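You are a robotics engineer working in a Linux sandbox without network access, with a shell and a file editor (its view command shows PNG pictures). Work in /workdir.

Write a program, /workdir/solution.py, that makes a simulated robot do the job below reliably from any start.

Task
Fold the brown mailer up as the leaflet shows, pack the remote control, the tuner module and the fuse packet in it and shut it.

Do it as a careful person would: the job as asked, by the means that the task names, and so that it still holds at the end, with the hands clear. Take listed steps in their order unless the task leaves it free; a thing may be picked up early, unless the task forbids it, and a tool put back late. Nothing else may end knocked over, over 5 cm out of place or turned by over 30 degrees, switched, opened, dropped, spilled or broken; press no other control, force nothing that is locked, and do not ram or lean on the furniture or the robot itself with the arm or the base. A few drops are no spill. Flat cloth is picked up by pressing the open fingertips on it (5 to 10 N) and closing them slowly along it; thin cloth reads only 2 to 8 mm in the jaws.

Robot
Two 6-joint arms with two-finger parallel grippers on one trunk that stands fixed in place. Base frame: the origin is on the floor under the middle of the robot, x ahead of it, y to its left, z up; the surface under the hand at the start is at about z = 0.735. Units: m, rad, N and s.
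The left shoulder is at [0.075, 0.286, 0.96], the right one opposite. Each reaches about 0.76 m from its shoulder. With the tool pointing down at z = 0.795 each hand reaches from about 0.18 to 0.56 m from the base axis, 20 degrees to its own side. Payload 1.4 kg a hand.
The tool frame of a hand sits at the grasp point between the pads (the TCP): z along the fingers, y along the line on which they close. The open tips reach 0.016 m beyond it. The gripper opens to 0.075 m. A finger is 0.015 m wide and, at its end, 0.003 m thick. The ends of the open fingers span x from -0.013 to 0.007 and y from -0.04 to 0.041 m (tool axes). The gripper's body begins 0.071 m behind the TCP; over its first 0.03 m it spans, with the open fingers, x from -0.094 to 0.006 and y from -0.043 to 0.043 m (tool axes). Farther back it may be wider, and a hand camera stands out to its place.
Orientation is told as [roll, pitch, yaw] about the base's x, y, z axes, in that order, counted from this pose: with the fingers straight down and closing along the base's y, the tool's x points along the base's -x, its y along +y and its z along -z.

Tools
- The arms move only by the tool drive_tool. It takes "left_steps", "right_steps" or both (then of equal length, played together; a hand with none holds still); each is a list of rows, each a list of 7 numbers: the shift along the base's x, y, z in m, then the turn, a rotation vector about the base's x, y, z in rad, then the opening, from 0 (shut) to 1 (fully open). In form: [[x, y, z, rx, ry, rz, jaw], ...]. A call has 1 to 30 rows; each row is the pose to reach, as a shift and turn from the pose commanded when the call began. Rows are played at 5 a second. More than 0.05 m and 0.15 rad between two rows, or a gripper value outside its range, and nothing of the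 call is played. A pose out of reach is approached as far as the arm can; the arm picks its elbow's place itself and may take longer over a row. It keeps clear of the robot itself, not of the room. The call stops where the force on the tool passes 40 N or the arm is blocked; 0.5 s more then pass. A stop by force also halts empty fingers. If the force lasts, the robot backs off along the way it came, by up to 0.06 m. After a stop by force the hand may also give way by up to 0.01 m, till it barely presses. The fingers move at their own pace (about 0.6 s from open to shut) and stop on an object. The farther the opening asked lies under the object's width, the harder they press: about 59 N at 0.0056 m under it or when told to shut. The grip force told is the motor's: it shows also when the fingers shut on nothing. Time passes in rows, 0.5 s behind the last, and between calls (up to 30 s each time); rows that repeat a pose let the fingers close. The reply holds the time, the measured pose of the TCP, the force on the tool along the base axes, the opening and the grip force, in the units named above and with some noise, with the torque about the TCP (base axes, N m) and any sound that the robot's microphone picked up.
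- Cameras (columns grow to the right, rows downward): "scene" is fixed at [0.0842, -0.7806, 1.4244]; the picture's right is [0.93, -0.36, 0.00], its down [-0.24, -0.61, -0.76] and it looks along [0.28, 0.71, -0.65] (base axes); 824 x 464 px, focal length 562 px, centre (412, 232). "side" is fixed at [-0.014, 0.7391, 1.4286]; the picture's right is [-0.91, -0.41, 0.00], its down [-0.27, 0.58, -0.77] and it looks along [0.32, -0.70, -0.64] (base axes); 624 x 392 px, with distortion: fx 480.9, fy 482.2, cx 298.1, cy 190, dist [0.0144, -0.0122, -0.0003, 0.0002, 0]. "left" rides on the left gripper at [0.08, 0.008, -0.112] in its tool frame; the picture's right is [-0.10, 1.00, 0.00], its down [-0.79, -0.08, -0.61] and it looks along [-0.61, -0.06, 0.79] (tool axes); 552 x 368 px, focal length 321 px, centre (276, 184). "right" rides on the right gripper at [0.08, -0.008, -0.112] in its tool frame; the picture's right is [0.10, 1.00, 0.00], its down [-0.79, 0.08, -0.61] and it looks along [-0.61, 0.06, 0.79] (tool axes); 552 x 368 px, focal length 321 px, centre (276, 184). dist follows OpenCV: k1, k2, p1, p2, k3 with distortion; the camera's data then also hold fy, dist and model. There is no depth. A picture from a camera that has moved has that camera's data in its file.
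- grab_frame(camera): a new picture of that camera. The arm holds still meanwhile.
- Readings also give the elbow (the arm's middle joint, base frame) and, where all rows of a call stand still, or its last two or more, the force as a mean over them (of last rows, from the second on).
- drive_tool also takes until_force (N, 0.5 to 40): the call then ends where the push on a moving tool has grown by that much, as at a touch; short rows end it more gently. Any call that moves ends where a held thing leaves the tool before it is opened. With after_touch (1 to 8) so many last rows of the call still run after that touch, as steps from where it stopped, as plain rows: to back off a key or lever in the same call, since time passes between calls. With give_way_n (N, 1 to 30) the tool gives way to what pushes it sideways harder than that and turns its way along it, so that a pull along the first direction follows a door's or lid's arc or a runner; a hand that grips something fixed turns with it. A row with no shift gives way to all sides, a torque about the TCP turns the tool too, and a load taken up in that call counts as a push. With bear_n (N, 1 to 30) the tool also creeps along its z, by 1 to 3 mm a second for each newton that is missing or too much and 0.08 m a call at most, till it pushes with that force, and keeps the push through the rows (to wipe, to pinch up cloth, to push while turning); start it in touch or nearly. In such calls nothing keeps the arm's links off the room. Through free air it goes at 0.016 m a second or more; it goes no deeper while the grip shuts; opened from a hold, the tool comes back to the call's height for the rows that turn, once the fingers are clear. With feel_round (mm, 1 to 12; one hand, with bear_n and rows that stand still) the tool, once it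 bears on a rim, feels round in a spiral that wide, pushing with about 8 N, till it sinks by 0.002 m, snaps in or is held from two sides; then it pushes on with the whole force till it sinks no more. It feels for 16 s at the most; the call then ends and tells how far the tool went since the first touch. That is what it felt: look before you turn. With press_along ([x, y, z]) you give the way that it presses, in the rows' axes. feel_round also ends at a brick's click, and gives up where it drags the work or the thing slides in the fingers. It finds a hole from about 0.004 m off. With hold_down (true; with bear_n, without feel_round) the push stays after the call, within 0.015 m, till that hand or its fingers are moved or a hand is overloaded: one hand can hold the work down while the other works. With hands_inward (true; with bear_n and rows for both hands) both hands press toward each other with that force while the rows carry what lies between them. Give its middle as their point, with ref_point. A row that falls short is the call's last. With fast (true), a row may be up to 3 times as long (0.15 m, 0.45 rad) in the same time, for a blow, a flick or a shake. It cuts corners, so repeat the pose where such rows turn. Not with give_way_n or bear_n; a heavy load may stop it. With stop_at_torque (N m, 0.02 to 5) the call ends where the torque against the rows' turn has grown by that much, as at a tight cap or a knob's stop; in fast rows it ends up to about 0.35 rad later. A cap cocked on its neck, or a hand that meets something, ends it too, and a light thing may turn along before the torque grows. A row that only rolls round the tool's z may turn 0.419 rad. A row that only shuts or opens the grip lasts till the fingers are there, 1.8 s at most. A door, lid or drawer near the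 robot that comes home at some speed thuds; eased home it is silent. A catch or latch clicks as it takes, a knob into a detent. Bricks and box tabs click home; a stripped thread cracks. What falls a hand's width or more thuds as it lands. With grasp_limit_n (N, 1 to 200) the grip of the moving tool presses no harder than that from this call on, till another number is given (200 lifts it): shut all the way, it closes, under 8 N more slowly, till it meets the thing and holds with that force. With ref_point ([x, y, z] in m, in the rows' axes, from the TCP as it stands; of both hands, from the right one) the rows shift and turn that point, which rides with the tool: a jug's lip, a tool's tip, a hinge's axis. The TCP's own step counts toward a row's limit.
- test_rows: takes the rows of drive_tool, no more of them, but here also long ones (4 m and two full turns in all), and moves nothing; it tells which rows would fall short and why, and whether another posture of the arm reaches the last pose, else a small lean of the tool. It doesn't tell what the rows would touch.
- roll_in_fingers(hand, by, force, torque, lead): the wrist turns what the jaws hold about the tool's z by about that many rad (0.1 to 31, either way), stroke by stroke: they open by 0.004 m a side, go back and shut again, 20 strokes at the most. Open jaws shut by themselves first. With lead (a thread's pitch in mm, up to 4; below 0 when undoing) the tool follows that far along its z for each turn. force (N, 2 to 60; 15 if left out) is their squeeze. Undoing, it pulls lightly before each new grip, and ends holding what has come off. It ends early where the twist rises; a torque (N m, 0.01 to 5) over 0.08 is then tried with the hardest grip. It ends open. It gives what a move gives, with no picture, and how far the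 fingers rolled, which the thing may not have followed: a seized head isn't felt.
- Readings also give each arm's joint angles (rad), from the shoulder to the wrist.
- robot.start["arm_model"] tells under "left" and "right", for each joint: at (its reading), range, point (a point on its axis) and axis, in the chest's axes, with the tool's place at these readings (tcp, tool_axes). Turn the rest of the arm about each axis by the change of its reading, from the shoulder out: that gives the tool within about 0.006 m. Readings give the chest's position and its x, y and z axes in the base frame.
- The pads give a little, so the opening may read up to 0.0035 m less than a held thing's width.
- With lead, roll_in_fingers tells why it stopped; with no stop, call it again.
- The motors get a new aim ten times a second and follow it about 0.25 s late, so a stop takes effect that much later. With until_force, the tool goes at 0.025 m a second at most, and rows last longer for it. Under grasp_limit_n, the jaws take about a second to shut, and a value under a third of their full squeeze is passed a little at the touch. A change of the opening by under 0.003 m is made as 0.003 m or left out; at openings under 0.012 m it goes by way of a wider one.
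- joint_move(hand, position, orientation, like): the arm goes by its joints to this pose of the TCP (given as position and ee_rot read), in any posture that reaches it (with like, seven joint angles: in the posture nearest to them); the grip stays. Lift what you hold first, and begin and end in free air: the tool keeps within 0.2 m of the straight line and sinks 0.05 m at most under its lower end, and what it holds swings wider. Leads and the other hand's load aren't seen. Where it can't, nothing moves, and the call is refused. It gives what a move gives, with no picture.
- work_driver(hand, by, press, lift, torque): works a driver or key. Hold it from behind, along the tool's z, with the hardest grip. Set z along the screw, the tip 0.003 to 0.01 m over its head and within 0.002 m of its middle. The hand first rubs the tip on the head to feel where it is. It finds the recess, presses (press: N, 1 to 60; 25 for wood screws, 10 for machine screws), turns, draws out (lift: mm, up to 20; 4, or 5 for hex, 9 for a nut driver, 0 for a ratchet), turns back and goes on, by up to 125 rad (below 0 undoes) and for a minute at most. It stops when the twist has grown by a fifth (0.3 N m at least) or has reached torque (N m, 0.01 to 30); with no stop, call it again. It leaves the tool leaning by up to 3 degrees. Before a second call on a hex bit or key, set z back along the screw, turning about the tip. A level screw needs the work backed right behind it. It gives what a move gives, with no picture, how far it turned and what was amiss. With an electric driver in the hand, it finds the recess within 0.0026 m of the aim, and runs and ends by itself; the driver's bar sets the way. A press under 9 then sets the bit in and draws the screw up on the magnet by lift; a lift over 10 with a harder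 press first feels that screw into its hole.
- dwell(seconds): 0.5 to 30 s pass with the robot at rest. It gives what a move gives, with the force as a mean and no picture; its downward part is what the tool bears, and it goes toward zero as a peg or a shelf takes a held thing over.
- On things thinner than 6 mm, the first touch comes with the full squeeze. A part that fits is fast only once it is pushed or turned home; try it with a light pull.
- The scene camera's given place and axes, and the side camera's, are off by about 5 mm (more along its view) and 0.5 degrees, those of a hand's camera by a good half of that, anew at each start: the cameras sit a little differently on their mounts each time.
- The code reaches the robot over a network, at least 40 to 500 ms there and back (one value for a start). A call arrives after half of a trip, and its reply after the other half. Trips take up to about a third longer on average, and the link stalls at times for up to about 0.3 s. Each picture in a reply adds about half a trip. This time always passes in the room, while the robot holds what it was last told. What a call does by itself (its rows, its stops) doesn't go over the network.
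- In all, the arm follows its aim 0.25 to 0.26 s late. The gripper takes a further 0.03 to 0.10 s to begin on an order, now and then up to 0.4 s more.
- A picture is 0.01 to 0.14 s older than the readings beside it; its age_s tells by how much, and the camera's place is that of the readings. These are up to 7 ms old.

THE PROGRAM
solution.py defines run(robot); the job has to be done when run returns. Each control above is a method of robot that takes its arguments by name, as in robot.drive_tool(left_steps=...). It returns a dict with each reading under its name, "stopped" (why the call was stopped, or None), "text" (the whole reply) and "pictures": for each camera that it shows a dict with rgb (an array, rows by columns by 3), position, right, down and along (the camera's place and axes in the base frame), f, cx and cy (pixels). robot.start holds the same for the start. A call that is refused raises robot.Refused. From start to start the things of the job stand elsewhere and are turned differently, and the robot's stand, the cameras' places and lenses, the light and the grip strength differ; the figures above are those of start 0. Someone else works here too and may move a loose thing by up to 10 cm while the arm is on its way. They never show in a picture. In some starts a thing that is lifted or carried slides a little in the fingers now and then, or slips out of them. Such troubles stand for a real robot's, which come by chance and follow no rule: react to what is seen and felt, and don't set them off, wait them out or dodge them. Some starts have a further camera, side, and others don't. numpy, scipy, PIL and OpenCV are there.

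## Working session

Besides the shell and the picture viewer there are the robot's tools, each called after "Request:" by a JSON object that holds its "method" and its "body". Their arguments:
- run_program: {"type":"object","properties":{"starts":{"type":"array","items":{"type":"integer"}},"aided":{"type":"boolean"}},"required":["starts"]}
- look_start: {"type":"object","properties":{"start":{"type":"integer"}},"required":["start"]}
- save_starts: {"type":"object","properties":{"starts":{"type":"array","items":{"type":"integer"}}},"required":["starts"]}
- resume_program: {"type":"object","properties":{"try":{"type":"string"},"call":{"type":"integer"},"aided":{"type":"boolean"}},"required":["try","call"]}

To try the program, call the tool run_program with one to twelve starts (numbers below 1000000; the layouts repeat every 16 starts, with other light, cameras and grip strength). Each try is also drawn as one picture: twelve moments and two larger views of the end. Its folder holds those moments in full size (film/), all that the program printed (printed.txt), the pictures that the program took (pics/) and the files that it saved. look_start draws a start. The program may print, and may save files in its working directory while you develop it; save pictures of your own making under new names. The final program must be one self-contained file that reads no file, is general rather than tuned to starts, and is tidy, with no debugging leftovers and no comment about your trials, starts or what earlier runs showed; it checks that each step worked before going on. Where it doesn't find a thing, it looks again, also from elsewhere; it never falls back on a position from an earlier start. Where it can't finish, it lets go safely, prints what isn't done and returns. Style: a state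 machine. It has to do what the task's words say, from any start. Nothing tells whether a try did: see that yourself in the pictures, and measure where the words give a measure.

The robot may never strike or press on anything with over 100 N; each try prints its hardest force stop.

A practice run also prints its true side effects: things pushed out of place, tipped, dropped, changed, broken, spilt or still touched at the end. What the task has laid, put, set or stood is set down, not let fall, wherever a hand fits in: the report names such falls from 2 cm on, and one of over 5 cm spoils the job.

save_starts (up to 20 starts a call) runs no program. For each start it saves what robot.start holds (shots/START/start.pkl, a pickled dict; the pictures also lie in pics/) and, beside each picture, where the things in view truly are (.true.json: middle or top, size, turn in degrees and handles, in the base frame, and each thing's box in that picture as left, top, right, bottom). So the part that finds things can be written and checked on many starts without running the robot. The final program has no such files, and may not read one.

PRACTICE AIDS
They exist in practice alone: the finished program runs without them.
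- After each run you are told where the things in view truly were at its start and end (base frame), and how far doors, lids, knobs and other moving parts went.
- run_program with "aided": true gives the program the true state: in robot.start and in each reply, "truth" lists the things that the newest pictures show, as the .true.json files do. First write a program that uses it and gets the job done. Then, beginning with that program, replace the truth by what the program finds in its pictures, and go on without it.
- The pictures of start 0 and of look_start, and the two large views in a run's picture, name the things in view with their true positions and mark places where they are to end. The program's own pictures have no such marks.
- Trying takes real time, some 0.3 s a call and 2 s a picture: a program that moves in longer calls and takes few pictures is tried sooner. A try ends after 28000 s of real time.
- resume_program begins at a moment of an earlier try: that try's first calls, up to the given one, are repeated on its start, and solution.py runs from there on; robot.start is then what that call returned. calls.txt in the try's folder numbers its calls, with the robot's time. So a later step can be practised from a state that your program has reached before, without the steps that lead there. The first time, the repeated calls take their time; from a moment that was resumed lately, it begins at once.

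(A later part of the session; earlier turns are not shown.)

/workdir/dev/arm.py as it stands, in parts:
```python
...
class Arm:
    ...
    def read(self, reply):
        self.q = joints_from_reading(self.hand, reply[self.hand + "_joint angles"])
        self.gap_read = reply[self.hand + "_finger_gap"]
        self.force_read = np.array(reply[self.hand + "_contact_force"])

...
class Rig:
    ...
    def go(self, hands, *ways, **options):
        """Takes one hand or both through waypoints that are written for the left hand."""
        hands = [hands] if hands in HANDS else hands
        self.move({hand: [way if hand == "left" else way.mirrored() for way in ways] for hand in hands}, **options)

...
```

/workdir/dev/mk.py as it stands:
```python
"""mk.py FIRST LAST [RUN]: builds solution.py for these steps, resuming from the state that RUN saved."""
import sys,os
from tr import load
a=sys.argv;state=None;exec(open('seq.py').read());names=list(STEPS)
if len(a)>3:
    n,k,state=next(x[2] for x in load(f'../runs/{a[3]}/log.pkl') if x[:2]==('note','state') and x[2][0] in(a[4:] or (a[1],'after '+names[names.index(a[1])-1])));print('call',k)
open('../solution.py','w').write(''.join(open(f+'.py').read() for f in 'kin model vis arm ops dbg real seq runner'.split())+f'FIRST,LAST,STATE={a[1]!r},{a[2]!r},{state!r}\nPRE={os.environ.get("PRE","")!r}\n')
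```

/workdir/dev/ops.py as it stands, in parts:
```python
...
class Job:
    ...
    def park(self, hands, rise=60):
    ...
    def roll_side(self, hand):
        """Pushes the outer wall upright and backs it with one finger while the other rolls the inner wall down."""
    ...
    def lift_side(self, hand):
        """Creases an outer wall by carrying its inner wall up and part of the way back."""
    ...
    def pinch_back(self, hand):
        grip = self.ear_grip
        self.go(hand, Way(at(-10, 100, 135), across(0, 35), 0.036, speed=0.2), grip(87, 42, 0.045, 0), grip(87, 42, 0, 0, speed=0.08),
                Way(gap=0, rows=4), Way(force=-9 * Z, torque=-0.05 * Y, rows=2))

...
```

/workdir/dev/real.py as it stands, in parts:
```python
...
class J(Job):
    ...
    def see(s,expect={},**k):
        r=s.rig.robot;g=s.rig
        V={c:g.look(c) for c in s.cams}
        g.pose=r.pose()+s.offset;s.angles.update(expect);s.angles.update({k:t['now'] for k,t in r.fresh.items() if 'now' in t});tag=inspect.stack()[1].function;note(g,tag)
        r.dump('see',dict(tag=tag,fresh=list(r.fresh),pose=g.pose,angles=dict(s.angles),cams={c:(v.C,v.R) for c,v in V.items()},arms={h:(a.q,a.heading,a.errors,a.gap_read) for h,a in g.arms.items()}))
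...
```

```bash
cd /workdir/dev; cat sur.py s1.py many.sh tl.py film.py pv.py lg.sh ed.py
```

```text
"""Surrogate physics for working out motions."""
import numpy as np,mujoco,cv2,pickle,json,glob,sys,os
exec(open('/workdir/dev/kin.py').read());exec(open('/workdir/dev/model.py').read())
LONG={'front':'front wall','back':'back wall','lid':'lid','flap':'tuck flap'}
for h in HANDS: LONG.update({h+' front ear':h+' front ear',h+' back ear':h+' back ear',h+' wing':h+' lid wing',h+' outer':h+' outer wall',h+' top':h+' wall top',h+' inner':h+' inner wall'})
ITEMS={'remote control':(.042,.146,.09,'.8 .8 .8'),'tuner module':(.046,.092,.05,'1 1 .9'),'fuse packet':(.04,.062,.02,'.2 .3 .8')}
def S(v): return ' '.join('%.5f'%x for x in np.ravel(v))
def layout(n):
    return {t['name']:t for f in sorted(glob.glob(f'/workdir/shots/{n%16}/pics/*.true.json')) for t in json.load(open(f))['things']}
def xml(T,mu):
    c=T['brown mailer']['centre'];A=[];X=[];E=[];U=[]
    def panel(n):
        par,pt,ax,out=PANELS[n];o=out.copy()
        if 'ear' in n:o[:,0]+=np.sign(o[:,0])*.0011*(abs(o[:,0])>.12)
        if 'inner' in n:o[:,1]=np.clip(o[:,1],-.2435,.2435)
        A.append(f'<mesh name="{n}" vertex="{S([o+[0,0,.0011],o-[0,0,.0011]])}"/>');sg=np.append(np.sign(o.mean(0)[:2]),1)*1e-3;odd='ear' in n or 'wing' in n
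        Bx=[(sg*(59,95,1.5),sg*(109,146,1.5))] if 'ear' in n else [(sg*(162,87,1.5),sg*(207,147,1.5))] if odd else [(o.min(0),o.max(0))]
        G=''.join(f'<geom type="box" pos="{S((a+b)/2)}" size="{S(abs(b-a)[:2]/2)} .0015" density="{0 if odd else 300}" friction="{mu[0]}" rgba=".8 .6 .4 1"/>' for a,b in Bx)+odd*f'<geom type="mesh" mesh="{n}" density="400" friction="{mu[0]}" rgba=".8 .6 .4 1"/>'
        j=f'<joint name="{n}" pos="{S(pt)}" axis="{S(ax)}" range="-.5 {2.12 if "top" in n or "inner" in n else 3.0 if "ear" in n else 2.38}" damping=".002" armature="2e-5"/>' if par else '<freejoint name="box"/>'
        return f'<body gravcomp=".5" name="{n}" '+(f'pos="{c[0]} {c[1]} .746" euler="0 0 {np.radians(T["brown mailer"]["yaw"]+90)}"' if not par else '')+f'>{j}{G}'+''.join(panel(k) for k in PANELS if PANELS[k][0]==n)+'</body>'
    B=panel('base')
    for h in HANDS:
        for a,b in(('outer','front'),('outer','back'),('wing','back')):X.append(f'<exclude body1="{h} {a}" body2="{b}"/>')
        ct=f'contype="{2 if h=="left" else 4}" conaffinity="{5 if h=="left" else 3}" mass="0" rgba="{".3 .4 .3" if h=="left" else ".3 .3 .45"} 1"';F=''
        for s in(1,-1):
            def ring(z,x0,x1,t):return[(x,s*y,z) for x in(x0,x1) for y in(0,t)]
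            A.append(f'<mesh name="{h}t{s}" vertex="{S(np.array(ring(.0158,-.006,.007,.0022)+ring(-.018,-.02,.008,.0052))+[0,s*.0008,0])}"/><mesh name="{h}u{s}" vertex="{S(np.array(ring(-.018,-.02,.008,.005)+ring(-.055,-.045,.008,.021)+ring(-.07,-.05,.008,.021))+[0,s*.001,0])}"/>')
            F+=f'<body name="{h} finger{s}" gravcomp="1"><inertial pos="0 0 0" mass=".05" diaginertia="1e-5 1e-5 1e-5"/><joint name="{h}f{s}" type="slide" axis="0 {s} 0" range="-.002 .038" armature="2" damping="200"/><geom type="box" pos=".0005 {s*.0013} -.001" size=".0065 .0013 .017" friction="{mu[1]}" priority="1" {ct}/><geom type="mesh" mesh="{h}t{s}" friction="{mu[1]}" priority="1" {ct}/><geom type="box" pos="{-.001 if s>0 else -.03} {s*.003} -.068" size=".009 .017 .004" friction="{mu[1]}" priority="1" {ct}/><geom type="mesh" mesh="{h}u{s}" friction="{mu[1]}" priority="1" {ct}/></body>'
        E.append(f'<joint joint1="{h}f1" joint2="{h}f-1" solref=".004 1"/>')
        def body(i,pos,ax,m,com,geo):return f'<body name="{h} link{i}" pos="{pos}" gravcomp="1"><inertial pos="{com}" mass="{m}" diaginertia=".002 .002 .002"/><joint name="{h}{i}" axis="{ax}" armature="{.032 if i<3 else .002}" solreffriction=".004 1" solimpfriction=".999 .999 .001"/>'+''.join(f'<geom {g} {ct}/>' for g in geo)
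        B+=body(0,f'.06 {.3*SIDE[h]} .96','0 0 1',.2,'0 0 0',[])+body(1,'.02 0 0','0 1 0',1.47,'0 0 .132',['type="capsule" group="3" fromto="0 0 0 0 0 .264" size=".035"'])+body(2,'0 0 .264','0 1 0',.98,'.12 0 .03',['type="capsule" group="3" fromto=".04 0 .06 .245 0 .06" size=".035"'])+body(3,'.245 0 .06','0 1 0',.47,'0 0 -.05',['type="capsule" fromto="0 0 0 .07 0 -.074" size=".033"'])+body(4,'0 0 -.074','1 0 0',.4,'0 0 0',['type="cylinder" size=".033 .04"'])+body(5,'0 0 0','0 0 1',.4,'0 0 -.08',['type="cylinder" pos="0 0 -.05" size=".035 .02"'])
        B+=f'<body name="{h} palm" pos="-.044 0 -.1663" quat="0 0 1 0"><geom type="box" pos="-.044 0 -.086" size=".05 .044 .015" {ct}/><body name="{h} camera"><geom type="box" pos=".09 0 -.125" euler="0 -.66 0" size=".015 .015 .015" {ct}/><geom type="capsule" fromto="0 0 -.11 .08 0 -.125" size=".007" {ct}/></body>{F}</body>'+'</body>'*6
        U+=[f'<position joint="{h}{i}" kp="{80 if i<3 else 10}" kv="{5 if i<3 else 1.5}"/>' for i in range(6)]+[f'<position joint="{h}f1" kp="40000" forcerange="-50 100"/>']
    for n,(w,l,m,col) in ITEMS.items():
        t=T[n];B+=f'<body name="{n}" pos="{S(t["centre"])}" euler="0 0 {np.radians(t["yaw"])}"><freejoint name="{n}"/><geom type="box" size="{w/2} {l/2} .008" mass="{m}" friction=".6" rgba="{col} 1"/></body>'
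    return f'''<mujoco><compiler angle="radian"/><option timestep=".002" integrator="implicitfast" cone="elliptic" impratio="20" noslip_iterations="0"><flag multiccd="enable"/></option><default><geom solref=".005 1" solimp=".99 .999 .0005"/></default><asset>{"".join(A)}</asset><worldbody>
<geom type="box" pos="{c[0]+.08} {c[1]} .726" size=".235 .43 .02" friction="{mu[2]}" rgba=".45 .45 .45 1"/><geom type="box" pos="{c[0]+.3} 0 .7145" size=".456 .8 .02" rgba=".5 .4 .3 1"/>{B}</worldbody><contact>{"".join(X)}</contact><equality>{"".join(E)}</equality><actuator>{"".join(U)}</actuator></mujoco>'''
BALLS=np.array([(.092,0,-.128,.03),(0,.04,.005,.012),(0,-.04,.005,.012),(-.044,0,-.12,.04)]+[(x,y,-.06,.018) for x in(-.004,-.028,-.05) for y in(-.056,.056)]+[(x,y,-.086,.02) for x in(-.005,-.044,-.083) for y in(-.034,0,.034)])
def balls(h,q):
    pts,ax,p,R=chain(h,q)
    return np.vstack([BALLS[:,:3]@R.T+p,pts[4],pts[4]+.07*ax[4],pts[3],.7*pts[3]+.3*pts[2]]),np.append(BALLS[:,3],[.04,.038,.045,.045])
def clearance(cmd):
    B={h:balls(h,cmd[h]) for h in HANDS};o={}
    for h,(P,r) in B.items():o[h+'-body']=min((np.hypot(np.maximum(P[:,0]-.14,0),np.maximum(abs(P[:,2]-.825)-.03,0))-r).min(),(np.hypot(P[:,0],P[:,1])-.06-r).min())
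    (P,r),(Q,t)=B.values();o['arms']=(np.linalg.norm(P[:,None]-Q,axis=2)-r[:,None]-t).min()
    return o
class Sim:
    Refused=KeyError
    def __init__(s,n=0,mu=eval(os.environ.get('MU','(.75,.8,.75)')),k=float(os.environ.get('K',.6)),seed=0,click=.05,shift=None):
        T=layout(n);s.rng=np.random.default_rng(seed);s.k=k;s.click=click
        if shift is not None:
            d=np.array(shift)-T['brown mailer']['centre'][:2]
            for t in T.values():
                if 'centre' in t:t['centre'][:2]=(t['centre'][:2]+d).tolist()
        s.m=m=mujoco.MjModel.from_xml_string(xml(T,mu));s.d=d=mujoco.MjData(m)
        s.start=pickle.load(open(f'/workdir/shots/{n%16}/start.pkl','rb'))
        s.qa={h:m.joint(h+'0').qposadr[0] for h in HANDS};s.va={h:m.joint(h+'0').dofadr[0] for h in HANDS};s.ua={'left':0,'right':7}
        s.cn=list(LONG);s.cq=np.array([m.joint(n).qposadr[0] for n in s.cn]);s.cv=np.array([m.joint(n).dofadr[0] for n in s.cn]);s.latched=set()
        s.cj=np.array([m.joint(n).id for n in s.cn]);s.peak=np.full(len(s.cn),.173)
        s.My=np.array([k*np.ptp(PANELS[n][3]@PANELS[n][2])*(2.9 if 'top' in n else 2.4) for n in s.cn]);m.dof_damping[s.cv]=.02*s.My
        s.cmd={};s.gap={};s.fr={h:1+.12*s.rng.standard_normal(6) for h in HANDS};s.frames=[];s.every=0;s.touch=set();s.views=[(-125,35,.55)];s.sound=''
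        for h in HANDS:s.put(h,joints_from_reading(h,s.start[h+'_joint angles']),.075)
        s.hist=[];s.wait(.2);s.start.update(s.reply())
    def put(s,h,q,g):
        s.d.qpos[s.qa[h]:s.qa[h]+8]=[*q,g/2,g/2];s.d.ctrl[s.ua[h]:s.ua[h]+7]=[*q,g/2];s.cmd[h]=q;s.gap[h]=g;s.hist=[]
    def setbox(s,ang,rest=None,pose=None):
        for n,a in ang.items():
            i=s.cq[s.cn.index(n)];s.d.qpos[i]=np.radians(a);s.m.qpos_spring[i]=np.radians((rest or {}).get(n,a));s.peak[s.cn.index(n)]=.173+s.m.qpos_spring[i]/.55
        if pose is not None:s.d.qpos[:7]=[pose[0],pose[1],.746,np.cos(pose[2]/2),0,0,np.sin(pose[2]/2)]
    def q(s,h):return s.d.qpos[s.qa[h]:s.qa[h]+6].copy()
    def tick(s):
        m,d=s.m,s.d;s.hist=(s.hist+[(dict(s.cmd),dict(s.gap))])[-8:];c,g=s.hist[0]
        for h in HANDS:
            u=s.ua[h];d.ctrl[u:u+6]=c[h];d.ctrl[u+6]+=np.clip((g[h]/2 if g[h]>1e-4 else -.002)-d.ctrl[u+6],-.00125,.00125);v=s.va[h]
            load=abs(d.actuator_force[u:u+6]+d.qfrc_gravcomp[v:v+6])
            m.dof_frictionloss[v:v+6]=(np.array([.73,.9,.9,.25,.2,.2])+np.array([0,.17,.17,0,0,0])*load)*s.fr[h]
        q=d.qpos[s.cq];r=m.qpos_spring[s.cq];o=q-r;s.peak=np.maximum(s.peak,abs(q));m.jnt_stiffness[s.cj]=s.My*np.interp(s.peak,[.3,1.2],[1,float(os.environ.get('SOFT',.42))])/(.09+.48*s.peak)
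        m.qpos_spring[s.cq]=r+np.sign(o)*(np.maximum(abs(o)-.09-.48*abs(q),0)+.004*np.maximum(np.minimum(abs(o),.09+.48*abs(q))-.116-.333*abs(q),0))
        for h in HANDS:
            i=[s.cn.index(h+x) for x in(' outer',' top',' inner')];a=q[i];y=.098+.071*np.cos(a[0])+.007*np.cos(a[:2].sum())+.069*np.cos(a.sum())
            if a.sum()>4.3 and y>.088 and a[1]>1.3 and h not in s.latched:s.latched.add(h);s.sound+=' a click'
            if h in s.latched:m.qpos_spring[s.cq[i]]=np.pi/2;m.jnt_stiffness[s.cj[i]]=2.;m.dof_damping[s.cv[i]]=.02;m.dof_armature[s.cv[i]]=3e-4
        mujoco.mj_step(m,d,10)
        for b in m.geom_bodyid[d.contact.geom]:
            n=[m.body(x).name for x in b]
            if any(w in n[0]+n[1] for w in('link','palm','camera')) or all('finger' in x for x in n):s.touch.add('/'.join(n))
        if s.every and round(d.time/.02)%round(s.every/.02)==0:s.snap()
    def wait(s,t):
        for _ in range(round(t/.02)):s.tick()
    def angles(s):return dict(zip(s.cn,np.degrees(s.d.qpos[s.cq])))
    def force(s,h):
        F=np.zeros(3);f=np.zeros(6)
        for i,c in enumerate(s.d.contact):
            for k,sg in((0,-1),(1,1)):
                if s.m.body(s.m.geom_bodyid[c.geom[k]]).name.startswith(h+' finger'):mujoco.mj_contactForce(s.m,s.d,i,f);F+=sg*c.frame.reshape(3,3).T@f[:3]
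        return F
    def reply(s,stopped=None):
        r={'t':s.d.time,'stopped':stopped,'text':'t:'+('\nsound:'+s.sound if s.sound else '')+('\nTOUCH '+str(s.touch) if s.touch else '')};s.touch=set();s.sound=''
        for h in HANDS:
            q=s.q(h)+.0022*np.clip((s.cmd[h]-s.q(h))/.005,-1,1);k=SIDE[h]
            r.update({h+'_joint angles':[-k*q[0],q[1],0,q[2]+np.pi/2,q[3]+np.pi/2,k*q[4]+np.pi/2,k*q[5]],h+'_finger_gap':2*s.d.qpos[s.qa[h]+6],h+'_contact_force':s.force(h),h+'_gripper_force':0})
        r['truth']=[{'name':'brown mailer '+LONG[n],'now':a} for n,a in s.angles().items()]
        for n,b in[('brown mailer','base')]+[(n,n) for n in ITEMS]:
            B=s.d.body(b);R=B.xmat.reshape(3,3);r['truth'].append({'name':n,'centre':(B.xpos+[0,0,.001*(b=='base')]).tolist(),'yaw':np.degrees(np.arctan2(R[1,0],R[0,0]))-90*(b=='base'),'tilt':np.degrees(np.arccos(min(R[2,2],1)))})
        return r
    def drive_tool(s,left_steps=None,right_steps=None,grasp_limit_n=None,**k):
        st={h:x for h,x in zip(HANDS,(left_steps,right_steps)) if x};P={h:fk(h,s.cmd[h]) for h in st};s.wait(.14);near={}
        if grasp_limit_n:
            for h in st:s.m.actuator_forcerange[s.ua[h]+6]=[-2*min(grasp_limit_n,50),100]
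        for i in range(len(next(iter(st.values())))):
            a=dict(s.cmd);b={h:ik(h,P[h][0]+st[h][i][:3],rexp(st[h][i][3:6])@P[h][1]) for h in st}
            for h in st:
                if b[h] is None:b[h]=a[h];s.sound+=' out of reach'
                s.gap[h]=st[h][i][6]*.075
            for n,c in clearance({**a,**b}).items():
                if c<min(.012,near.get(n,(1,))[0]/1e3 if n in near else 1):near[n]=(round(c*1e3),i+1)
            for u in range(10):
                for h in st:s.cmd[h]=a[h]+(b[h]-a[h])*(u+1)/10
                s.tick()
        if near:s.touch.add(str(near))
        s.wait(.5);r=s.reply();s.wait(.14);return r
    def joint_move(s,hand,position,orientation,**k):
        a=s.cmd[hand];b=ik(hand,np.array(position),Rot.from_euler('xyz',orientation).as_matrix()@DOWN)
        for u in range(25):s.cmd[hand]=a+(b-a)*(u+1)/25;s.tick()
        s.wait(.5);return s.reply()
    def dwell(s,seconds):s.wait(seconds);return s.reply()
    def test_rows(s,**k):return {'text':'','stopped':None}
    def grab_frame(s,camera):s.wait(.3);return {**s.reply(),'pictures':s.start['pictures']}
    def snap(s,tag=''):s.frames.append((s.d.qpos.copy(),'%.1f %s'%(s.d.time,tag)))
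    def render(s,qpos,view,W=330,H=250,tag=''):
        m=s.m;d=mujoco.MjData(m);d.qpos[:]=qpos;mujoco.mj_kinematics(m,d);az,el=np.radians(view[:2])
        z=-np.array([np.cos(az)*np.cos(el),np.sin(az)*np.cos(el),np.sin(el)]);x=unit(np.cross(z,[0,0,1]));y=np.cross(z,x);C=qpos[:3]+(view[3] if len(view)>3 else [0,0,.06])-2*z*view[2]
        u,v=np.meshgrid(np.arange(W)-W/2,np.arange(H)-H/2);V=z+(u[...,None]*x+v[...,None]*y)/(2.3*W);g=np.zeros(W*H,np.int32);m.bvh_aabb[:m.body_bvhnum.sum(),3:]=3;D=np.zeros(W*H);N=np.zeros(W*H*3)
        mujoco.mj_multiRay(m,d,C,V.ravel(),np.array([1,1,1,0,0,0],np.uint8),1,-1,g,D,N,W*H,10.)
        im=(m.geom_rgba[g,:3]*(.55+.6*np.clip(N.reshape(-1,3)@unit(-z+[.3,.2,.8]),-.3,1))[:,None]*255).clip(0,255);im[g<0]=230;im=im.reshape(H,W,3).astype(np.uint8);g=g.reshape(H,W)
        im[1:][g[1:]!=g[:-1]]//=2;im[:,1:][g[:,1:]!=g[:,:-1]]//=2;im=im[...,::-1].copy();cv2.putText(im,tag,(3,13),0,.45,(0,0,255),1);return im
    def film(s,name='/workdir/v.png',n=12,t0=0,t1=1e9,views=None,cols=4):
        F=[f for f in s.frames if t0<=float(f[1].split()[0])<=t1];views=views or s.views
        F=[F[i] for i in np.unique(np.linspace(0,len(F)-1,n).round().astype(int))]
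        I=[s.render(q,v,tag=t) for q,t in F for v in views];I+=[I[0]*0]*(-len(I)%cols)
        cv2.imwrite(name,np.vstack([np.hstack(I[i:i+cols]) for i in range(0,len(I),cols)]))
if __name__=='__main__':
    import time
    for n in range(16):
        T=layout(n);c=np.array(T['brown mailer']['centre'][:2])
        print(n,c,[(k[:4],((T[k]['centre'][:2]-c)*1e3).round().astype(int).tolist(),T[k]['yaw']) for k in ITEMS if k in T])
    s=Sim(0);t=time.time();s.wait(2);print(time.time()-t);s.snap();s.setbox({'front':90,'back':90,'left back ear':90,'right outer':90,'right top':45,'right inner':45});s.snap();t=time.time();s.film(views=[(-125,35,.55),(-90,10,.9)]);print(time.time()-t)
"""s1.py LAYOUT FIRST LAST: runs these steps of seq.py in the surrogate, from the saved state before FIRST."""
from st import *
exec(open('/workdir/dev/seq.py').read())
n=int(sys.argv[1]);names=list(STEPS);a=names.index(sys.argv[2]) if len(sys.argv)>2 else 0;b=names.index(sys.argv[3]) if len(sys.argv)>3 else len(names)-1
sim,g,j=setup(n,float(os.environ.get('NOISE',0)),seed=n)
MF=('qpos_spring','jnt_stiffness','dof_damping','actuator_forcerange');DF=('qpos','qvel','ctrl');SF=('cmd','gap','hist','peak','latched')
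if a:
    M,D,t,Ss,g.arms,g.pose,jd=pickle.load(open(f'/tmp/st_{n}_{names[a]}.pkl','rb'));sim.d.time=t;sim.__dict__.update(Ss);j.__dict__.update(jd);sim.frames=[]
    for k in MF:getattr(sim.m,k)[:]=M[k]
    for k in DF:getattr(sim.d,k)[:]=D[k]
    g.take(g.robot.dwell(seconds=.1));g.robot.angles()
try:
    for i in range(a,b+1):
        exec(STEPS[names[i]],dict(globals(),H=getattr(j,'H',0),W=getattr(j,'W',0)))
        if i+1<len(names):pickle.dump(({k:getattr(sim.m,k).copy() for k in MF},{k:getattr(sim.d,k).copy() for k in DF},sim.d.time,{k:getattr(sim,k) for k in SF},g.arms,g.pose,{k:v for k,v in j.__dict__.items() if k not in('rig','go')}),open(f'/tmp/st_{n}_{names[i+1]}.pkl','wb'))
except Trouble as e:
    import traceback;print('TROUBLE',e,[f'{f.name}:{f.lineno}' for f in traceback.extract_tb(e.__traceback__) if f.filename=='ops'])
finally: pickle.dump(sim.frames,open(os.environ.get('FR','/tmp/frames.pkl'),'wb'))
# many.sh "layouts" first last lines
for n in $1; do echo $n; done | xargs -P2 -I{} sh -c "OMP_NUM_THREADS=1 FR=/tmp/f{}.pkl python3 s1.py {} $2 $3 > /tmp/o{} 2>&1"
for n in $1; do echo "-- $n"; sed -E 's/ l\([^)]*\)F\([^)]*\) r\([^)]*\)F\([^)]*\)//; s/TOUCH //; s/["{}'"'"']//g' /tmp/o$n | tail -n ${4:-99} | cut -c1-150; done
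from sur import *
s=Sim(8);a=sys.argv;last={};t=-9
for q,tag in pickle.load(open('/tmp/frames.pkl','rb')):
    T=float(tag.split()[0])
    if float(a[1])<=T<=float(a[2]) and T>=t+float(a[3])-.01:
        t=T;o=[];B=Rot.from_quat([*q[4:7],q[3]])
        for n,x in zip(s.cn,np.degrees(q[s.cq])):
            if abs(x-last.get(n,0))>2:last[n]=x;o.append((''.join(w[0] for w in n.split()) if ' ' in n else n)+'=%.0f'%x)
        for h in HANDS:
            p,R=fk(h,q[s.qa[h]:s.qa[h]+6]);p=B.inv().apply(p+.015*R[:,2]-q[:3])*1e3;g=q[s.qa[h]+6]*2e3
            if np.abs(np.append(p,g)-last.get(h,0)).max()>1.5:last[h]=np.append(p,g);o.append(h[0].upper()+'(%.0f,%.0f,%.0f|%.0f)'%(*p,g))
        print(t,'%.0f,%.0f,%.0f'%tuple(q[:3]*1e3-[0,0,746]),'%.0f,%.0f,%.0f'%tuple(B.as_euler('xyz',degrees=True)),*o)
from sur import *
s=Sim(int(os.environ.get('N',8)));s.frames=pickle.load(open('/tmp/frames.pkl','rb'));a=sys.argv
s.film(t0=float(a[1]),t1=float(a[2]),n=int(a[3]),views=eval(a[4]) if len(a)>4 else [(-140,30,.5)])
"""pv.py RUN t1 t2 ...: the pictures taken nearest to these times."""
from tr import *
L=[(r.get('t'),k['camera'],r['pictures'][k['camera']]['rgb']) if n=='grab_frame' else (r.get('t'),None,None) for n,k,r in load('../runs/'+sys.argv[1]+'/log.pkl') if n!='note']
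P=[];t=0
for T,c,im in L:
    t=T or t
    if c:P.append((t,c,im))
rows=[]
for t in map(float,sys.argv[2:]):
    row=[]
    for cam in('scene','left','right'):
        T,c,im=min((p for p in P if p[1]==cam),key=lambda p:abs(p[0]-t))
        im=cv2.resize(im[40:374,170:670] if cam=='scene' else im,(450,300),interpolation=cv2.INTER_AREA)[...,::-1].copy();cv2.putText(im,'%.0f %s'%(T,c),(4,14),0,.5,(0,255,255),1);row.append(im)
    rows.append(np.hstack(row))
cv2.imwrite('../v.png',np.vstack(rows))
# lg.sh RUN [lines]: compact logs of all starts of a run
for d in /workdir/runs/$1*; do echo "-- $(basename $d)"; sed -E 's/ l\([^)]*\)F\([^)]*\) r\([^)]*\)F\([^)]*\)//; s/<module>/./; s/\(the readings.*//; s/; the commanded pose.*//' $d/log.txt | grep -v '==' | grep -vE '^[0-9]+ \. \([^)]*\) -?[0-9]+ $' | tail -n ${2:-99} | cut -c1-250; done
"""put('name', text): replaces a method in ops.py, or adds it at the end."""
import re
def put(text,f='/workdir/dev/ops.py'):
    s=open(f).read()
    for m in re.split(r'(?m)^(?=    def )',text.strip('\n')+'\n')[1:]:
        name=re.match(r'    def (\w+)',m).group(1);m=m.rstrip('\n')+'\n'
        k=re.search(r'(?ms)^    def %s\(.*?(?=\n    def |\n\n\S|\Z)'%name,s)
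        s=s[:k.start()]+m+s[k.end():] if k else s.rstrip('\n')+'\n\n'+m
    open(f,'w').write(s)
def sub(a,b,f='/workdir/dev/ops.py'):
    s=open(f).read();assert a in s,a;open(f,'w').write(s.replace(a,b))
```

```bash
cd /workdir/dev; sed -i 's/Way(at(-10, 100, 135), across(0, 35), 0.036, speed=0.2), grip(87, 42, 0.045, 0)/Way(at(-10, 100, 135), across(0, 35), 0.04, speed=0.2), grip(87, 42, 0.045, 0)/' ops.py; PRE="r.verbose=1;j.go(j.H,j.ear_grip(87,42,0,2,force=-9*Z))" python3 mk.py lift1 free 013_start8 roll1
```

```text
call 121
```

Request:
{"method": "resume_program", "body": {"try": "013_start8", "call": 121, "aided": true}}

```text
start 8: the program ran to its end; ended at 331 s after 93 calls; force stops 0; side effects: none; picture: runs/019_start8/film.png
truly, at the start (base frame, m): brown mailer middle [0.36, 0.005, 0.747], turned -90.0 degrees; remote control middle [0.419, 0.387, 0.754], turned -159.0 degrees; brown mailer inside top [0.364, 0.005, 0.749], turned -90.0 degrees; tuner module middle [0.575, -0.282, 0.754], turned 179.0 degrees; fuse packet middle [0.358, -0.346, 0.754], turned -142.0 degrees; brown mailer left front ear middle [0.269, 0.124, 0.747], turned to -0.0 degrees (shut 90.0, open 0.0); brown mailer right front ear middle [0.271, -0.116, 0.747], turned to -0.0 degrees (shut 90.0, open 0.0); brown mailer right wall top middle [0.362, -0.168, 0.747], turned to -0.0 degrees (shut 90.0, open 0.0); brown mailer right outer wall middle [0.361, -0.129, 0.747], turned to 0.0 degrees (shut 90.0, open 0.0); brown mailer right inner wall middle [0.362, -0.206, 0.747], turned to -0.0 degrees (shut 90.0, open 0.0); brown mailer front wall middle [0.269, 0.004, 0.747], turned to 0.0 degrees (shut 90.0, open 0.0); brown mailer left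 outer wall middle [0.359, 0.139, 0.747], turned to 0.0 degrees (shut 90.0, open 0.0); brown mailer left wall top middle [0.359, 0.178, 0.747], turned to -0.0 degrees (shut 90.0, open 0.0); brown mailer left inner wall middle [0.359, 0.216, 0.747], turned to -0.0 degrees (shut 90.0, open 0.0); brown mailer right back ear middle [0.452, -0.115, 0.747], turned to 0.0 degrees (shut 90.0, open 0.0); brown mailer left back ear middle [0.45, 0.125, 0.747], turned to 0.0 degrees (shut 90.0, open 0.0)
truly, at the end (base frame, m): brown mailer middle [0.36, -0.001, 0.786], turned -86.0 degrees; remote control middle [0.419, 0.387, 0.754], turned -159.0 degrees; brown mailer inside top [0.364, -0.001, 0.784], turned -86.0 degrees; tuner module middle [0.576, -0.282, 0.754], turned 179.0 degrees; fuse packet middle [0.358, -0.346, 0.754], turned -142.0 degrees; brown mailer left wall top middle [0.39, 0.144, 0.829], turned to 39.2 degrees (shut 90.0, open 0.0); brown mailer right wall top middle [0.411, -0.141, 0.829], turned to 37.7 degrees (shut 90.0, open 0.0); brown mailer left inner wall middle [0.403, 0.112, 0.841], turned to 69.0 degrees (shut 90.0, open 0.0); brown mailer right inner wall middle [0.419, -0.107, 0.841], turned to 70.2 degrees (shut 90.0, open 0.0); brown mailer left outer wall middle [0.37, 0.12, 0.806], turned to 51.7 degrees (shut 90.0, open 0.0); brown mailer right outer wall middle [0.388, -0.12, 0.806], turned to 51.3 degrees (shut 90.0, open 0.0); brown mailer right front ear middle [0.365, -0.096, 0.841], turned to 88.9 degrees (shut 90.0, open 0.0); brown mailer left front ear middle [0.351, 0.094, 0.841], turned to 88.9 degrees (shut 90.0, open 0.0); brown mailer left back ear middle [0.428, 0.103, 0.773], turned to 80.3 degrees (shut 90.0, open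 0.0); brown mailer right back ear middle [0.443, -0.094, 0.773], turned to 80.9 degrees (shut 90.0, open 0.0); brown mailer front wall middle [0.337, -0.003, 0.855], turned to 76.9 degrees (shut 90.0, open 0.0)
truly, parts that move: brown mailer left front ear turns from 90 (shut) to 0 (open) degrees: -0 at the start, -0 to 90.1 on the way, 88.9 at the end; brown mailer right front ear turns from 90 (shut) to 0 (open) degrees: -0 at the start, -0 to 92.7 on the way, 88.9 at the end; brown mailer right wall top turns from 90 (shut) to 0 (open) degrees: -0 at the start, -0 to 70 on the way, 37.7 at the end; brown mailer right outer wall turns from 90 (shut) to 0 (open) degrees: 0 at the start, 0 to 90.4 on the way, 51.3 at the end; brown mailer right inner wall turns from 90 (shut) to 0 (open) degrees: -0 at the start, -0 to 124.2 on the way, 70.2 at the end; brown mailer front wall turns from 90 (shut) to 0 (open) degrees: 0 at the start, 0 to 92.5 on the way, 76.9 at the end; brown mailer left outer wall turns from 90 (shut) to 0 (open) degrees: 0 at the start, 0 to 90.4 on the way, 51.7 at the end; brown mailer left wall top turns from 90 (shut) to 0 (open) degrees: -0 at the start, -0 to 70.7 on the way, 39.2 at the end
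```

```bash
cd /workdir/dev; cat ../runs/019_start8/log.txt
```

```text
210     lfe=73 rfe=100 rt=4 ri=23 front=72 lt=4 li=23 rbe=70 lbe=86 back=86 l(-1,-0,7)2 r(-3,-0,-0)40
210 == lift1 122
211      l(-1,1,8)2 r(-2,-0,-1)30
213      l(-1,1,8)2 r(0,-0,1)30
213 <module> l(-8,-1,-7)F(-1,1,8) r(-1,1,-5)F(0,-0,1) (400,2,1) 3 
221     rfe=93 ro=78 ri=11 l(1,-0,6)2 r(-2,-2,0)2
225     ri=19 l(-1,2,9)2 r(-2,1,-0)40
225 lift_side l(-7,-1,-6)F(-1,2,9) r(-1,-1,-2)F(-2,1,-0) (400,3,1) 4 
231     ro=36 rbe=88 l(0,-2,6)2 r(-2,-2,9)2
231 == clasp 133
232     lbe=78 l(1,-1,-1)30 r(-3,-3,11)2
236      l(-1,0,-2)30 r(-3,-2,11)2
236 <module> l(-1,1,1)F(-1,0,-2) r(1,0,0)F(-3,-2,11) (400,3,0) 4 
243     front=85 lbe=82 l(-6,3,9)75 r(-1,-1,10)2
245     front=89 lbe=108 l(-11,-1,19)75 r(-2,-1,10)2
245 clasp l(-4,-2,-4)F(-11,-1,19) r(1,1,-0)F(-2,-1,10) (400,3,0) 4 
247     front=92 l(-9,1,22)72 r(-3,-1,10)2
247 <module> l(2,-1,-0)F(-9,1,22) r(2,0,0)F(-3,-1,10) (401,3,0) 3 
251     front=84 back=92 l(-10,-0,17)71 r(-2,0,-1)30
251 <module> l(8,3,-10)F(-10,-0,17) r(-1,-3,-2)F(-2,0,-1) (411,8,0) 2 
251 == roll1 151
259     rt=14 ro=90 ri=114 front=87 l(-8,-1,16)71 r(1,-0,-0)55
262     rfe=90 rt=50 ri=124 lbe=110 l(-0,1,4)71 r(-1,2,2)14
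262 ! stopped in row 8 (right hand): the held thing left the tool; the commanded pose is now the measured one
263      l(-9,-0,18)71 r(-3,-1,4)13
263 roll_side l(12,3,-11)F(-9,-0,18) r(-9,2,-3)F(-3,-1,4) (412,9,0) 1 
265     rt=53 l(-9,1,17)71 r(-0,-2,7)13
265 <module> l(12,3,-11)F(-9,1,17) r(-5,2,-1)F(-0,-2,7) (412,9,0) 1 
268     rt=70 ri=108 l(-9,1,18)71 r(-3,-1,17)13
268 <module> l(12,3,-11)F(-9,1,18) r(-4,1,-2)F(-3,-1,17) (412,9,0) 1 
272     ri=110 l(-10,1,20)71 r(1,4,9)8
272 <module> l(13,2,-11)F(-10,1,20) r(-5,2,-5)F(1,4,9) (412,9,0) 1 
277      l(-9,0,20)71 r(3,3,7)9
277 <module> l(13,2,-11)F(-9,0,20) r(-5,2,-5)F(3,3,7) (412,9,0) 1 
279     rt=61 ri=94 l(-8,0,18)71 r(-2,-3,4)40
279 <module> l(13,2,-11)F(-8,0,18) r(-4,1,-2)F(-2,-3,4) (413,9,0) 1 
282     ri=118 l(-8,1,20)71 r(6,4,0)8
282 == roll2 178
287      l(-0,-1,-1)71 r(4,3,2)8
287 <module> l(-2,3,-8)F(-0,-1,-1) r(-7,0,-14)F(4,3,2) (410,7,1) 2 
295     lfe=87 lo=72 li=15 l(-3,4,1)2 r(3,2,2)8
299     li=22 l(-3,-2,-0)40 r(2,1,3)8
299 lift_side l(-2,2,-6)F(-3,-2,-0) r(-9,-0,-13)F(2,1,3) (407,5,2) 3 
306     lo=88 lt=17 li=123 lbe=89 l(1,-1,-1)48 r(1,2,3)8
309     lfe=90 lo=90 lt=53 l(-0,0,-0)12 r(-1,-2,2)8
309 ! stopped in row 7 (left hand): the held thing left the tool; the commanded pose is now the measured one
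310      l(-2,2,1)12 r(3,2,4)8
310 roll_side l(-8,-2,-6)F(-2,2,1) r(-10,-1,-13)F(3,2,4) (405,3,1) 3 
312     lt=56 li=119 l(-2,2,9)14 r(3,2,-0)8
312 <module> l(-5,-3,-1)F(-2,2,9) r(-11,-2,-13)F(3,2,-0) (405,3,1) 3 
316     lt=70 li=106 l(-2,2,15)14 r(2,2,-0)8
316 <module> l(-6,-3,-4)F(-2,2,15) r(-11,-2,-13)F(2,2,-0) (405,3,1) 3 
320     li=109 l(-1,-3,9)8 r(-0,0,2)8
320 <module> l(-6,-3,-5)F(-1,-3,9) r(-12,-2,-14)F(-0,0,2) (405,2,0) 3 
324     li=113 l(0,-2,7)8 r(0,1,3)8
324 <module> l(-6,-2,-5)F(0,-2,7) r(-12,-2,-14)F(0,1,3) (404,2,0) 3 
324 == free 209
327     rt=37 ro=63 ri=71 front=77 lo=74 lt=38 li=70 rbe=82 lbe=83 l(-1,0,-0)40 r(1,1,-1)40
330     ro=51 lo=52 lbe=80 l(-4,0,0)40 r(-4,0,-1)40
330 <module> l(-3,1,-1)F(-4,0,0) r(-4,-1,-1)F(-4,0,-1) (360,-1,39) 4 
330 == end 214
```

```bash
cd /workdir/dev; python3 pv.py 019_start8 268 277 320 330
```

```text
(no output)
```

View /workdir/v.png

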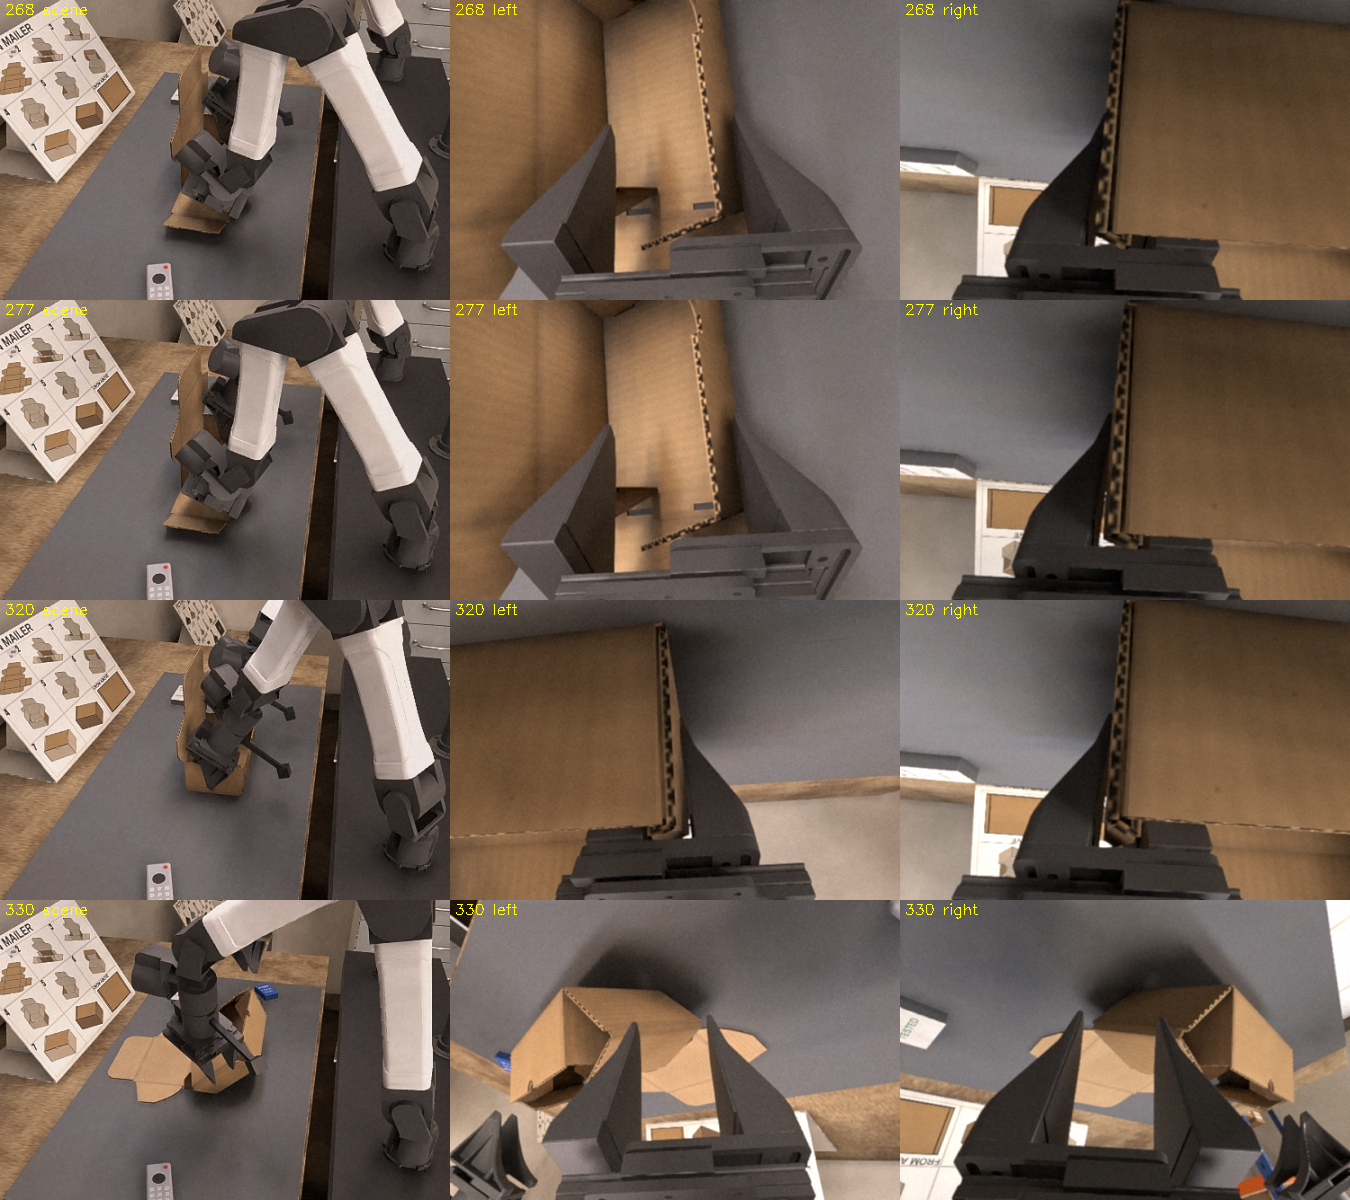

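```bash
cd /workdir/dev; python3 - <<'E'
s=open('seq.py').read()
i=s.index('roll1=');k=s.index("free=")
s=s[:i]+'''roll1='j.roll_side(W)',
press1="""A=j.astride
j.go(W,A(5,14),A(20,14),A(30,14),A(30,14,3),A(16,14));j.see()
j.go(W,A(28,14),A(28,8,5),A(12,8));j.see()
j.go(W,A(12,14),A(34,14,5),A(34,14),A(25,14),A(25,0,5),A(8,0));j.see()
j.go(W,A(2,40));j.see();j.go(W,A(2,0,z=25),A(8,0,z=25))""",
roll2='j.park(H);j.see();j.lift_side(H);j.roll_side(H)',
press2="""A=j.astride
j.go(H,A(5,14),A(20,14),A(30,14),A(30,14,3),A(16,14));j.see()
j.go(H,A(28,14),A(28,8,5),A(12,8));j.see()
j.go(H,A(12,14),A(34,14,5),A(34,14),A(25,14),A(25,0,5),A(8,0));j.see()""",
'''+s[k:]
open('seq.py','w').write(s)
E
PRE="r.verbose=1" python3 mk.py roll1 free 019_start8
```

```text
call 151
```

Request:
{"method": "resume_program", "body": {"try": "019_start8", "call": 151, "aided": true}}

```text
start 8: the program ran to its end; ended at 332 s after 55 calls; force stops 0; side effects: none; picture: runs/020_start8/film.png
truly, at the start (base frame, m): brown mailer middle [0.36, 0.005, 0.747], turned -90.0 degrees; remote control middle [0.419, 0.387, 0.754], turned -159.0 degrees; brown mailer inside top [0.364, 0.005, 0.749], turned -90.0 degrees; tuner module middle [0.575, -0.282, 0.754], turned 179.0 degrees; fuse packet middle [0.358, -0.346, 0.754], turned -142.0 degrees; brown mailer left front ear middle [0.269, 0.124, 0.747], turned to -0.0 degrees (shut 90.0, open 0.0); brown mailer right front ear middle [0.271, -0.116, 0.747], turned to -0.0 degrees (shut 90.0, open 0.0); brown mailer right wall top middle [0.362, -0.168, 0.747], turned to -0.0 degrees (shut 90.0, open 0.0); brown mailer right outer wall middle [0.361, -0.129, 0.747], turned to 0.0 degrees (shut 90.0, open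 0.0); brown mailer right inner wall middle [0.362, -0.206, 0.747], turned to -0.0 degrees (shut 90.0, open 0.0); brown mailer front wall middle [0.269, 0.004, 0.747], turned to 0.0 degrees (shut 90.0, open 0.0); brown mailer left outer wall middle [0.359, 0.139, 0.747], turned to 0.0 degrees (shut 90.0, open 0.0); brown mailer left wall top middle [0.359, 0.178, 0.747], turned to -0.0 degrees (shut 90.0, open 0.0); brown mailer left inner wall middle [0.359, 0.216, 0.747], turned to -0.0 degrees (shut 90.0, open 0.0); brown mailer right back ear middle [0.452, -0.115, 0.747], turned to 0.0 degrees (shut 90.0, open 0.0); brown mailer left back ear middle [0.45, 0.125, 0.747], turned to 0.0 degrees (shut 90.0, open 0.0)
truly, at the end (base frame, m): brown mailer middle [0.367, 0.0, 0.786], turned -87.0 degrees; remote control middle [0.419, 0.387, 0.754], turned -159.0 degrees; brown mailer inside top [0.371, 0.0, 0.784], turned -87.0 degrees; tuner module middle [0.576, -0.282, 0.754], turned 179.0 degrees; fuse packet middle [0.358, -0.346, 0.754], turned -142.0 degrees; brown mailer left wall top middle [0.399, 0.145, 0.829], turned to 38.8 degrees (shut 90.0, open 0.0); brown mailer right wall top middle [0.415, -0.14, 0.829], turned to 37.7 degrees (shut 90.0, open 0.0); brown mailer left inner wall middle [0.412, 0.113, 0.841], turned to 68.4 degrees (shut 90.0, open 0.0); brown mailer right inner wall middle [0.425, -0.107, 0.841], turned to 68.7 degrees (shut 90.0, open 0.0); brown mailer left outer wall middle [0.379, 0.122, 0.806], turned to 51.1 degrees (shut 90.0, open 0.0); brown mailer right front ear middle [0.37, -0.095, 0.841], turned to 88.9 degrees (shut 90.0, open 0.0); brown mailer right outer wall middle [0.393, -0.119, 0.806], turned to 51.4 degrees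 (shut 90.0, open 0.0); brown mailer left front ear middle [0.359, 0.095, 0.841], turned to 88.9 degrees (shut 90.0, open 0.0); brown mailer left back ear middle [0.437, 0.103, 0.773], turned to 80.4 degrees (shut 90.0, open 0.0); brown mailer right back ear middle [0.448, -0.093, 0.773], turned to 83.6 degrees (shut 90.0, open 0.0); brown mailer front wall middle [0.343, -0.001, 0.855], turned to 76.9 degrees (shut 90.0, open 0.0)
truly, parts that move: brown mailer left front ear turns from 90 (shut) to 0 (open) degrees: -0 at the start, -0 to 90 on the way, 88.9 at the end; brown mailer right front ear turns from 90 (shut) to 0 (open) degrees: -0 at the start, -0 to 92.7 on the way, 88.9 at the end; brown mailer right wall top turns from 90 (shut) to 0 (open) degrees: -0 at the start, -0 to 70.1 on the way, 37.7 at the end; brown mailer right outer wall turns from 90 (shut) to 0 (open) degrees: 0 at the start, 0 to 90.4 on the way, 51.4 at the end; brown mailer right inner wall turns from 90 (shut) to 0 (open) degrees: -0 at the start, -0 to 123 on the way, 68.7 at the end; brown mailer front wall turns from 90 (shut) to 0 (open) degrees: 0 at the start, 0 to 92.5 on the way, 76.9 at the end; brown mailer left outer wall turns from 90 (shut) to 0 (open) degrees: 0 at the start, 0 to 90.4 on the way, 51.1 at the end; brown mailer left wall top turns from 90 (shut) to 0 (open) degrees: -0 at the start, -0 to 70.3 on the way, 38.8 at the end
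```

```bash
cd /workdir/dev; cat ../runs/020_start8/log.txt
```

```text
252 == roll1 151
259     lfe=74 rfe=93 rt=15 ro=90 ri=112 front=87 lt=4 li=23 rbe=90 lbe=110 back=91 rw=-3 l(-8,0,16)71 r(-0,0,-0)56
262     rfe=90 rt=53 ri=123 l(-0,1,3)71 r(-0,1,1)12
262 ! stopped in row 8 (right hand): the held thing left the tool; the commanded pose is now the measured one
263      l(-8,-1,18)71 r(-2,1,2)15
263 roll_side l(13,3,-11)F(-8,-1,18) r(-7,2,-3)F(-2,1,2) (412,9,0) 1 
263 == press1 157
268     rt=70 ri=107 l(-8,1,18)71 r(-2,-3,22)13
268 <module> l(13,3,-12)F(-8,1,18) r(-3,0,-3)F(-2,-3,22) (413,9,0) 1 
271     ri=111 l(-9,1,19)71 r(-1,4,10)9
271 <module> l(14,3,-12)F(-9,1,19) r(-4,2,-4)F(-1,4,10) (413,9,0) 1 
277      l(-9,1,18)71 r(5,6,8)8
277 <module> l(14,3,-12)F(-9,1,18) r(-5,2,-5)F(5,6,8) (413,9,0) 1 
279     rt=61 ri=94 l(-8,-2,17)71 r(-1,-1,2)40
279 <module> l(14,2,-12)F(-8,-2,17) r(-3,1,-2)F(-1,-1,2) (413,9,0) 1 
282     ri=118 l(-7,-0,17)71 r(5,3,0)9
282 == roll2 174
288      l(-1,-0,-1)71 r(4,1,1)8
288 <module> l(-3,3,-7)F(-1,-0,-1) r(-7,0,-13)F(4,1,1) (409,7,1) 2 
296     lfe=87 lo=73 li=14 l(-3,3,2)2 r(2,2,1)8
300     li=23 l(-2,-1,-1)40 r(2,1,2)8
300 lift_side l(-1,3,-6)F(-2,-1,-1) r(-9,0,-13)F(2,1,2) (406,6,2) 2 
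307     lo=88 lt=16 li=123 lbe=89 l(1,-0,-1)48 r(3,2,2)8
310     lfe=90 lo=90 lt=52 l(0,-0,0)13 r(-2,-1,2)8
310 ! stopped in row 7 (left hand): the held thing left the tool; the commanded pose is now the measured one
311      l(-2,1,1)13 r(2,2,2)8
311 roll_side l(-8,-2,-6)F(-2,1,1) r(-10,-1,-13)F(2,2,2) (404,4,1) 3 
311 == press2 189
315     lt=70 li=107 l(-2,1,20)13 r(3,2,1)8
315 <module> l(-6,-3,-5)F(-2,1,20) r(-12,-1,-14)F(3,2,1) (403,4,0) 2 
319     li=110 l(0,-4,11)9 r(1,2,1)8
319 <module> l(-6,-3,-6)F(0,-4,11) r(-12,-1,-14)F(1,2,1) (403,3,0) 2 
325      l(3,-6,8)9 r(0,2,3)8
325 <module> l(-6,-1,-5)F(3,-6,8) r(-13,-2,-14)F(0,2,3) (403,3,0) 2 
325 == free 201
328     rt=37 ro=75 ri=70 front=77 lo=75 lt=38 li=70 rbe=85 lbe=83 l(-0,0,-1)40 r(-0,-0,-2)40
331     ro=51 lo=51 lbe=80 l(-2,1,-0)40 r(-3,-1,-0)40
331 <module> l(-3,1,-2)F(-2,1,-0) r(-4,-2,-2)F(-3,-1,-0) (367,0,39) 3 
331 == end 206
```

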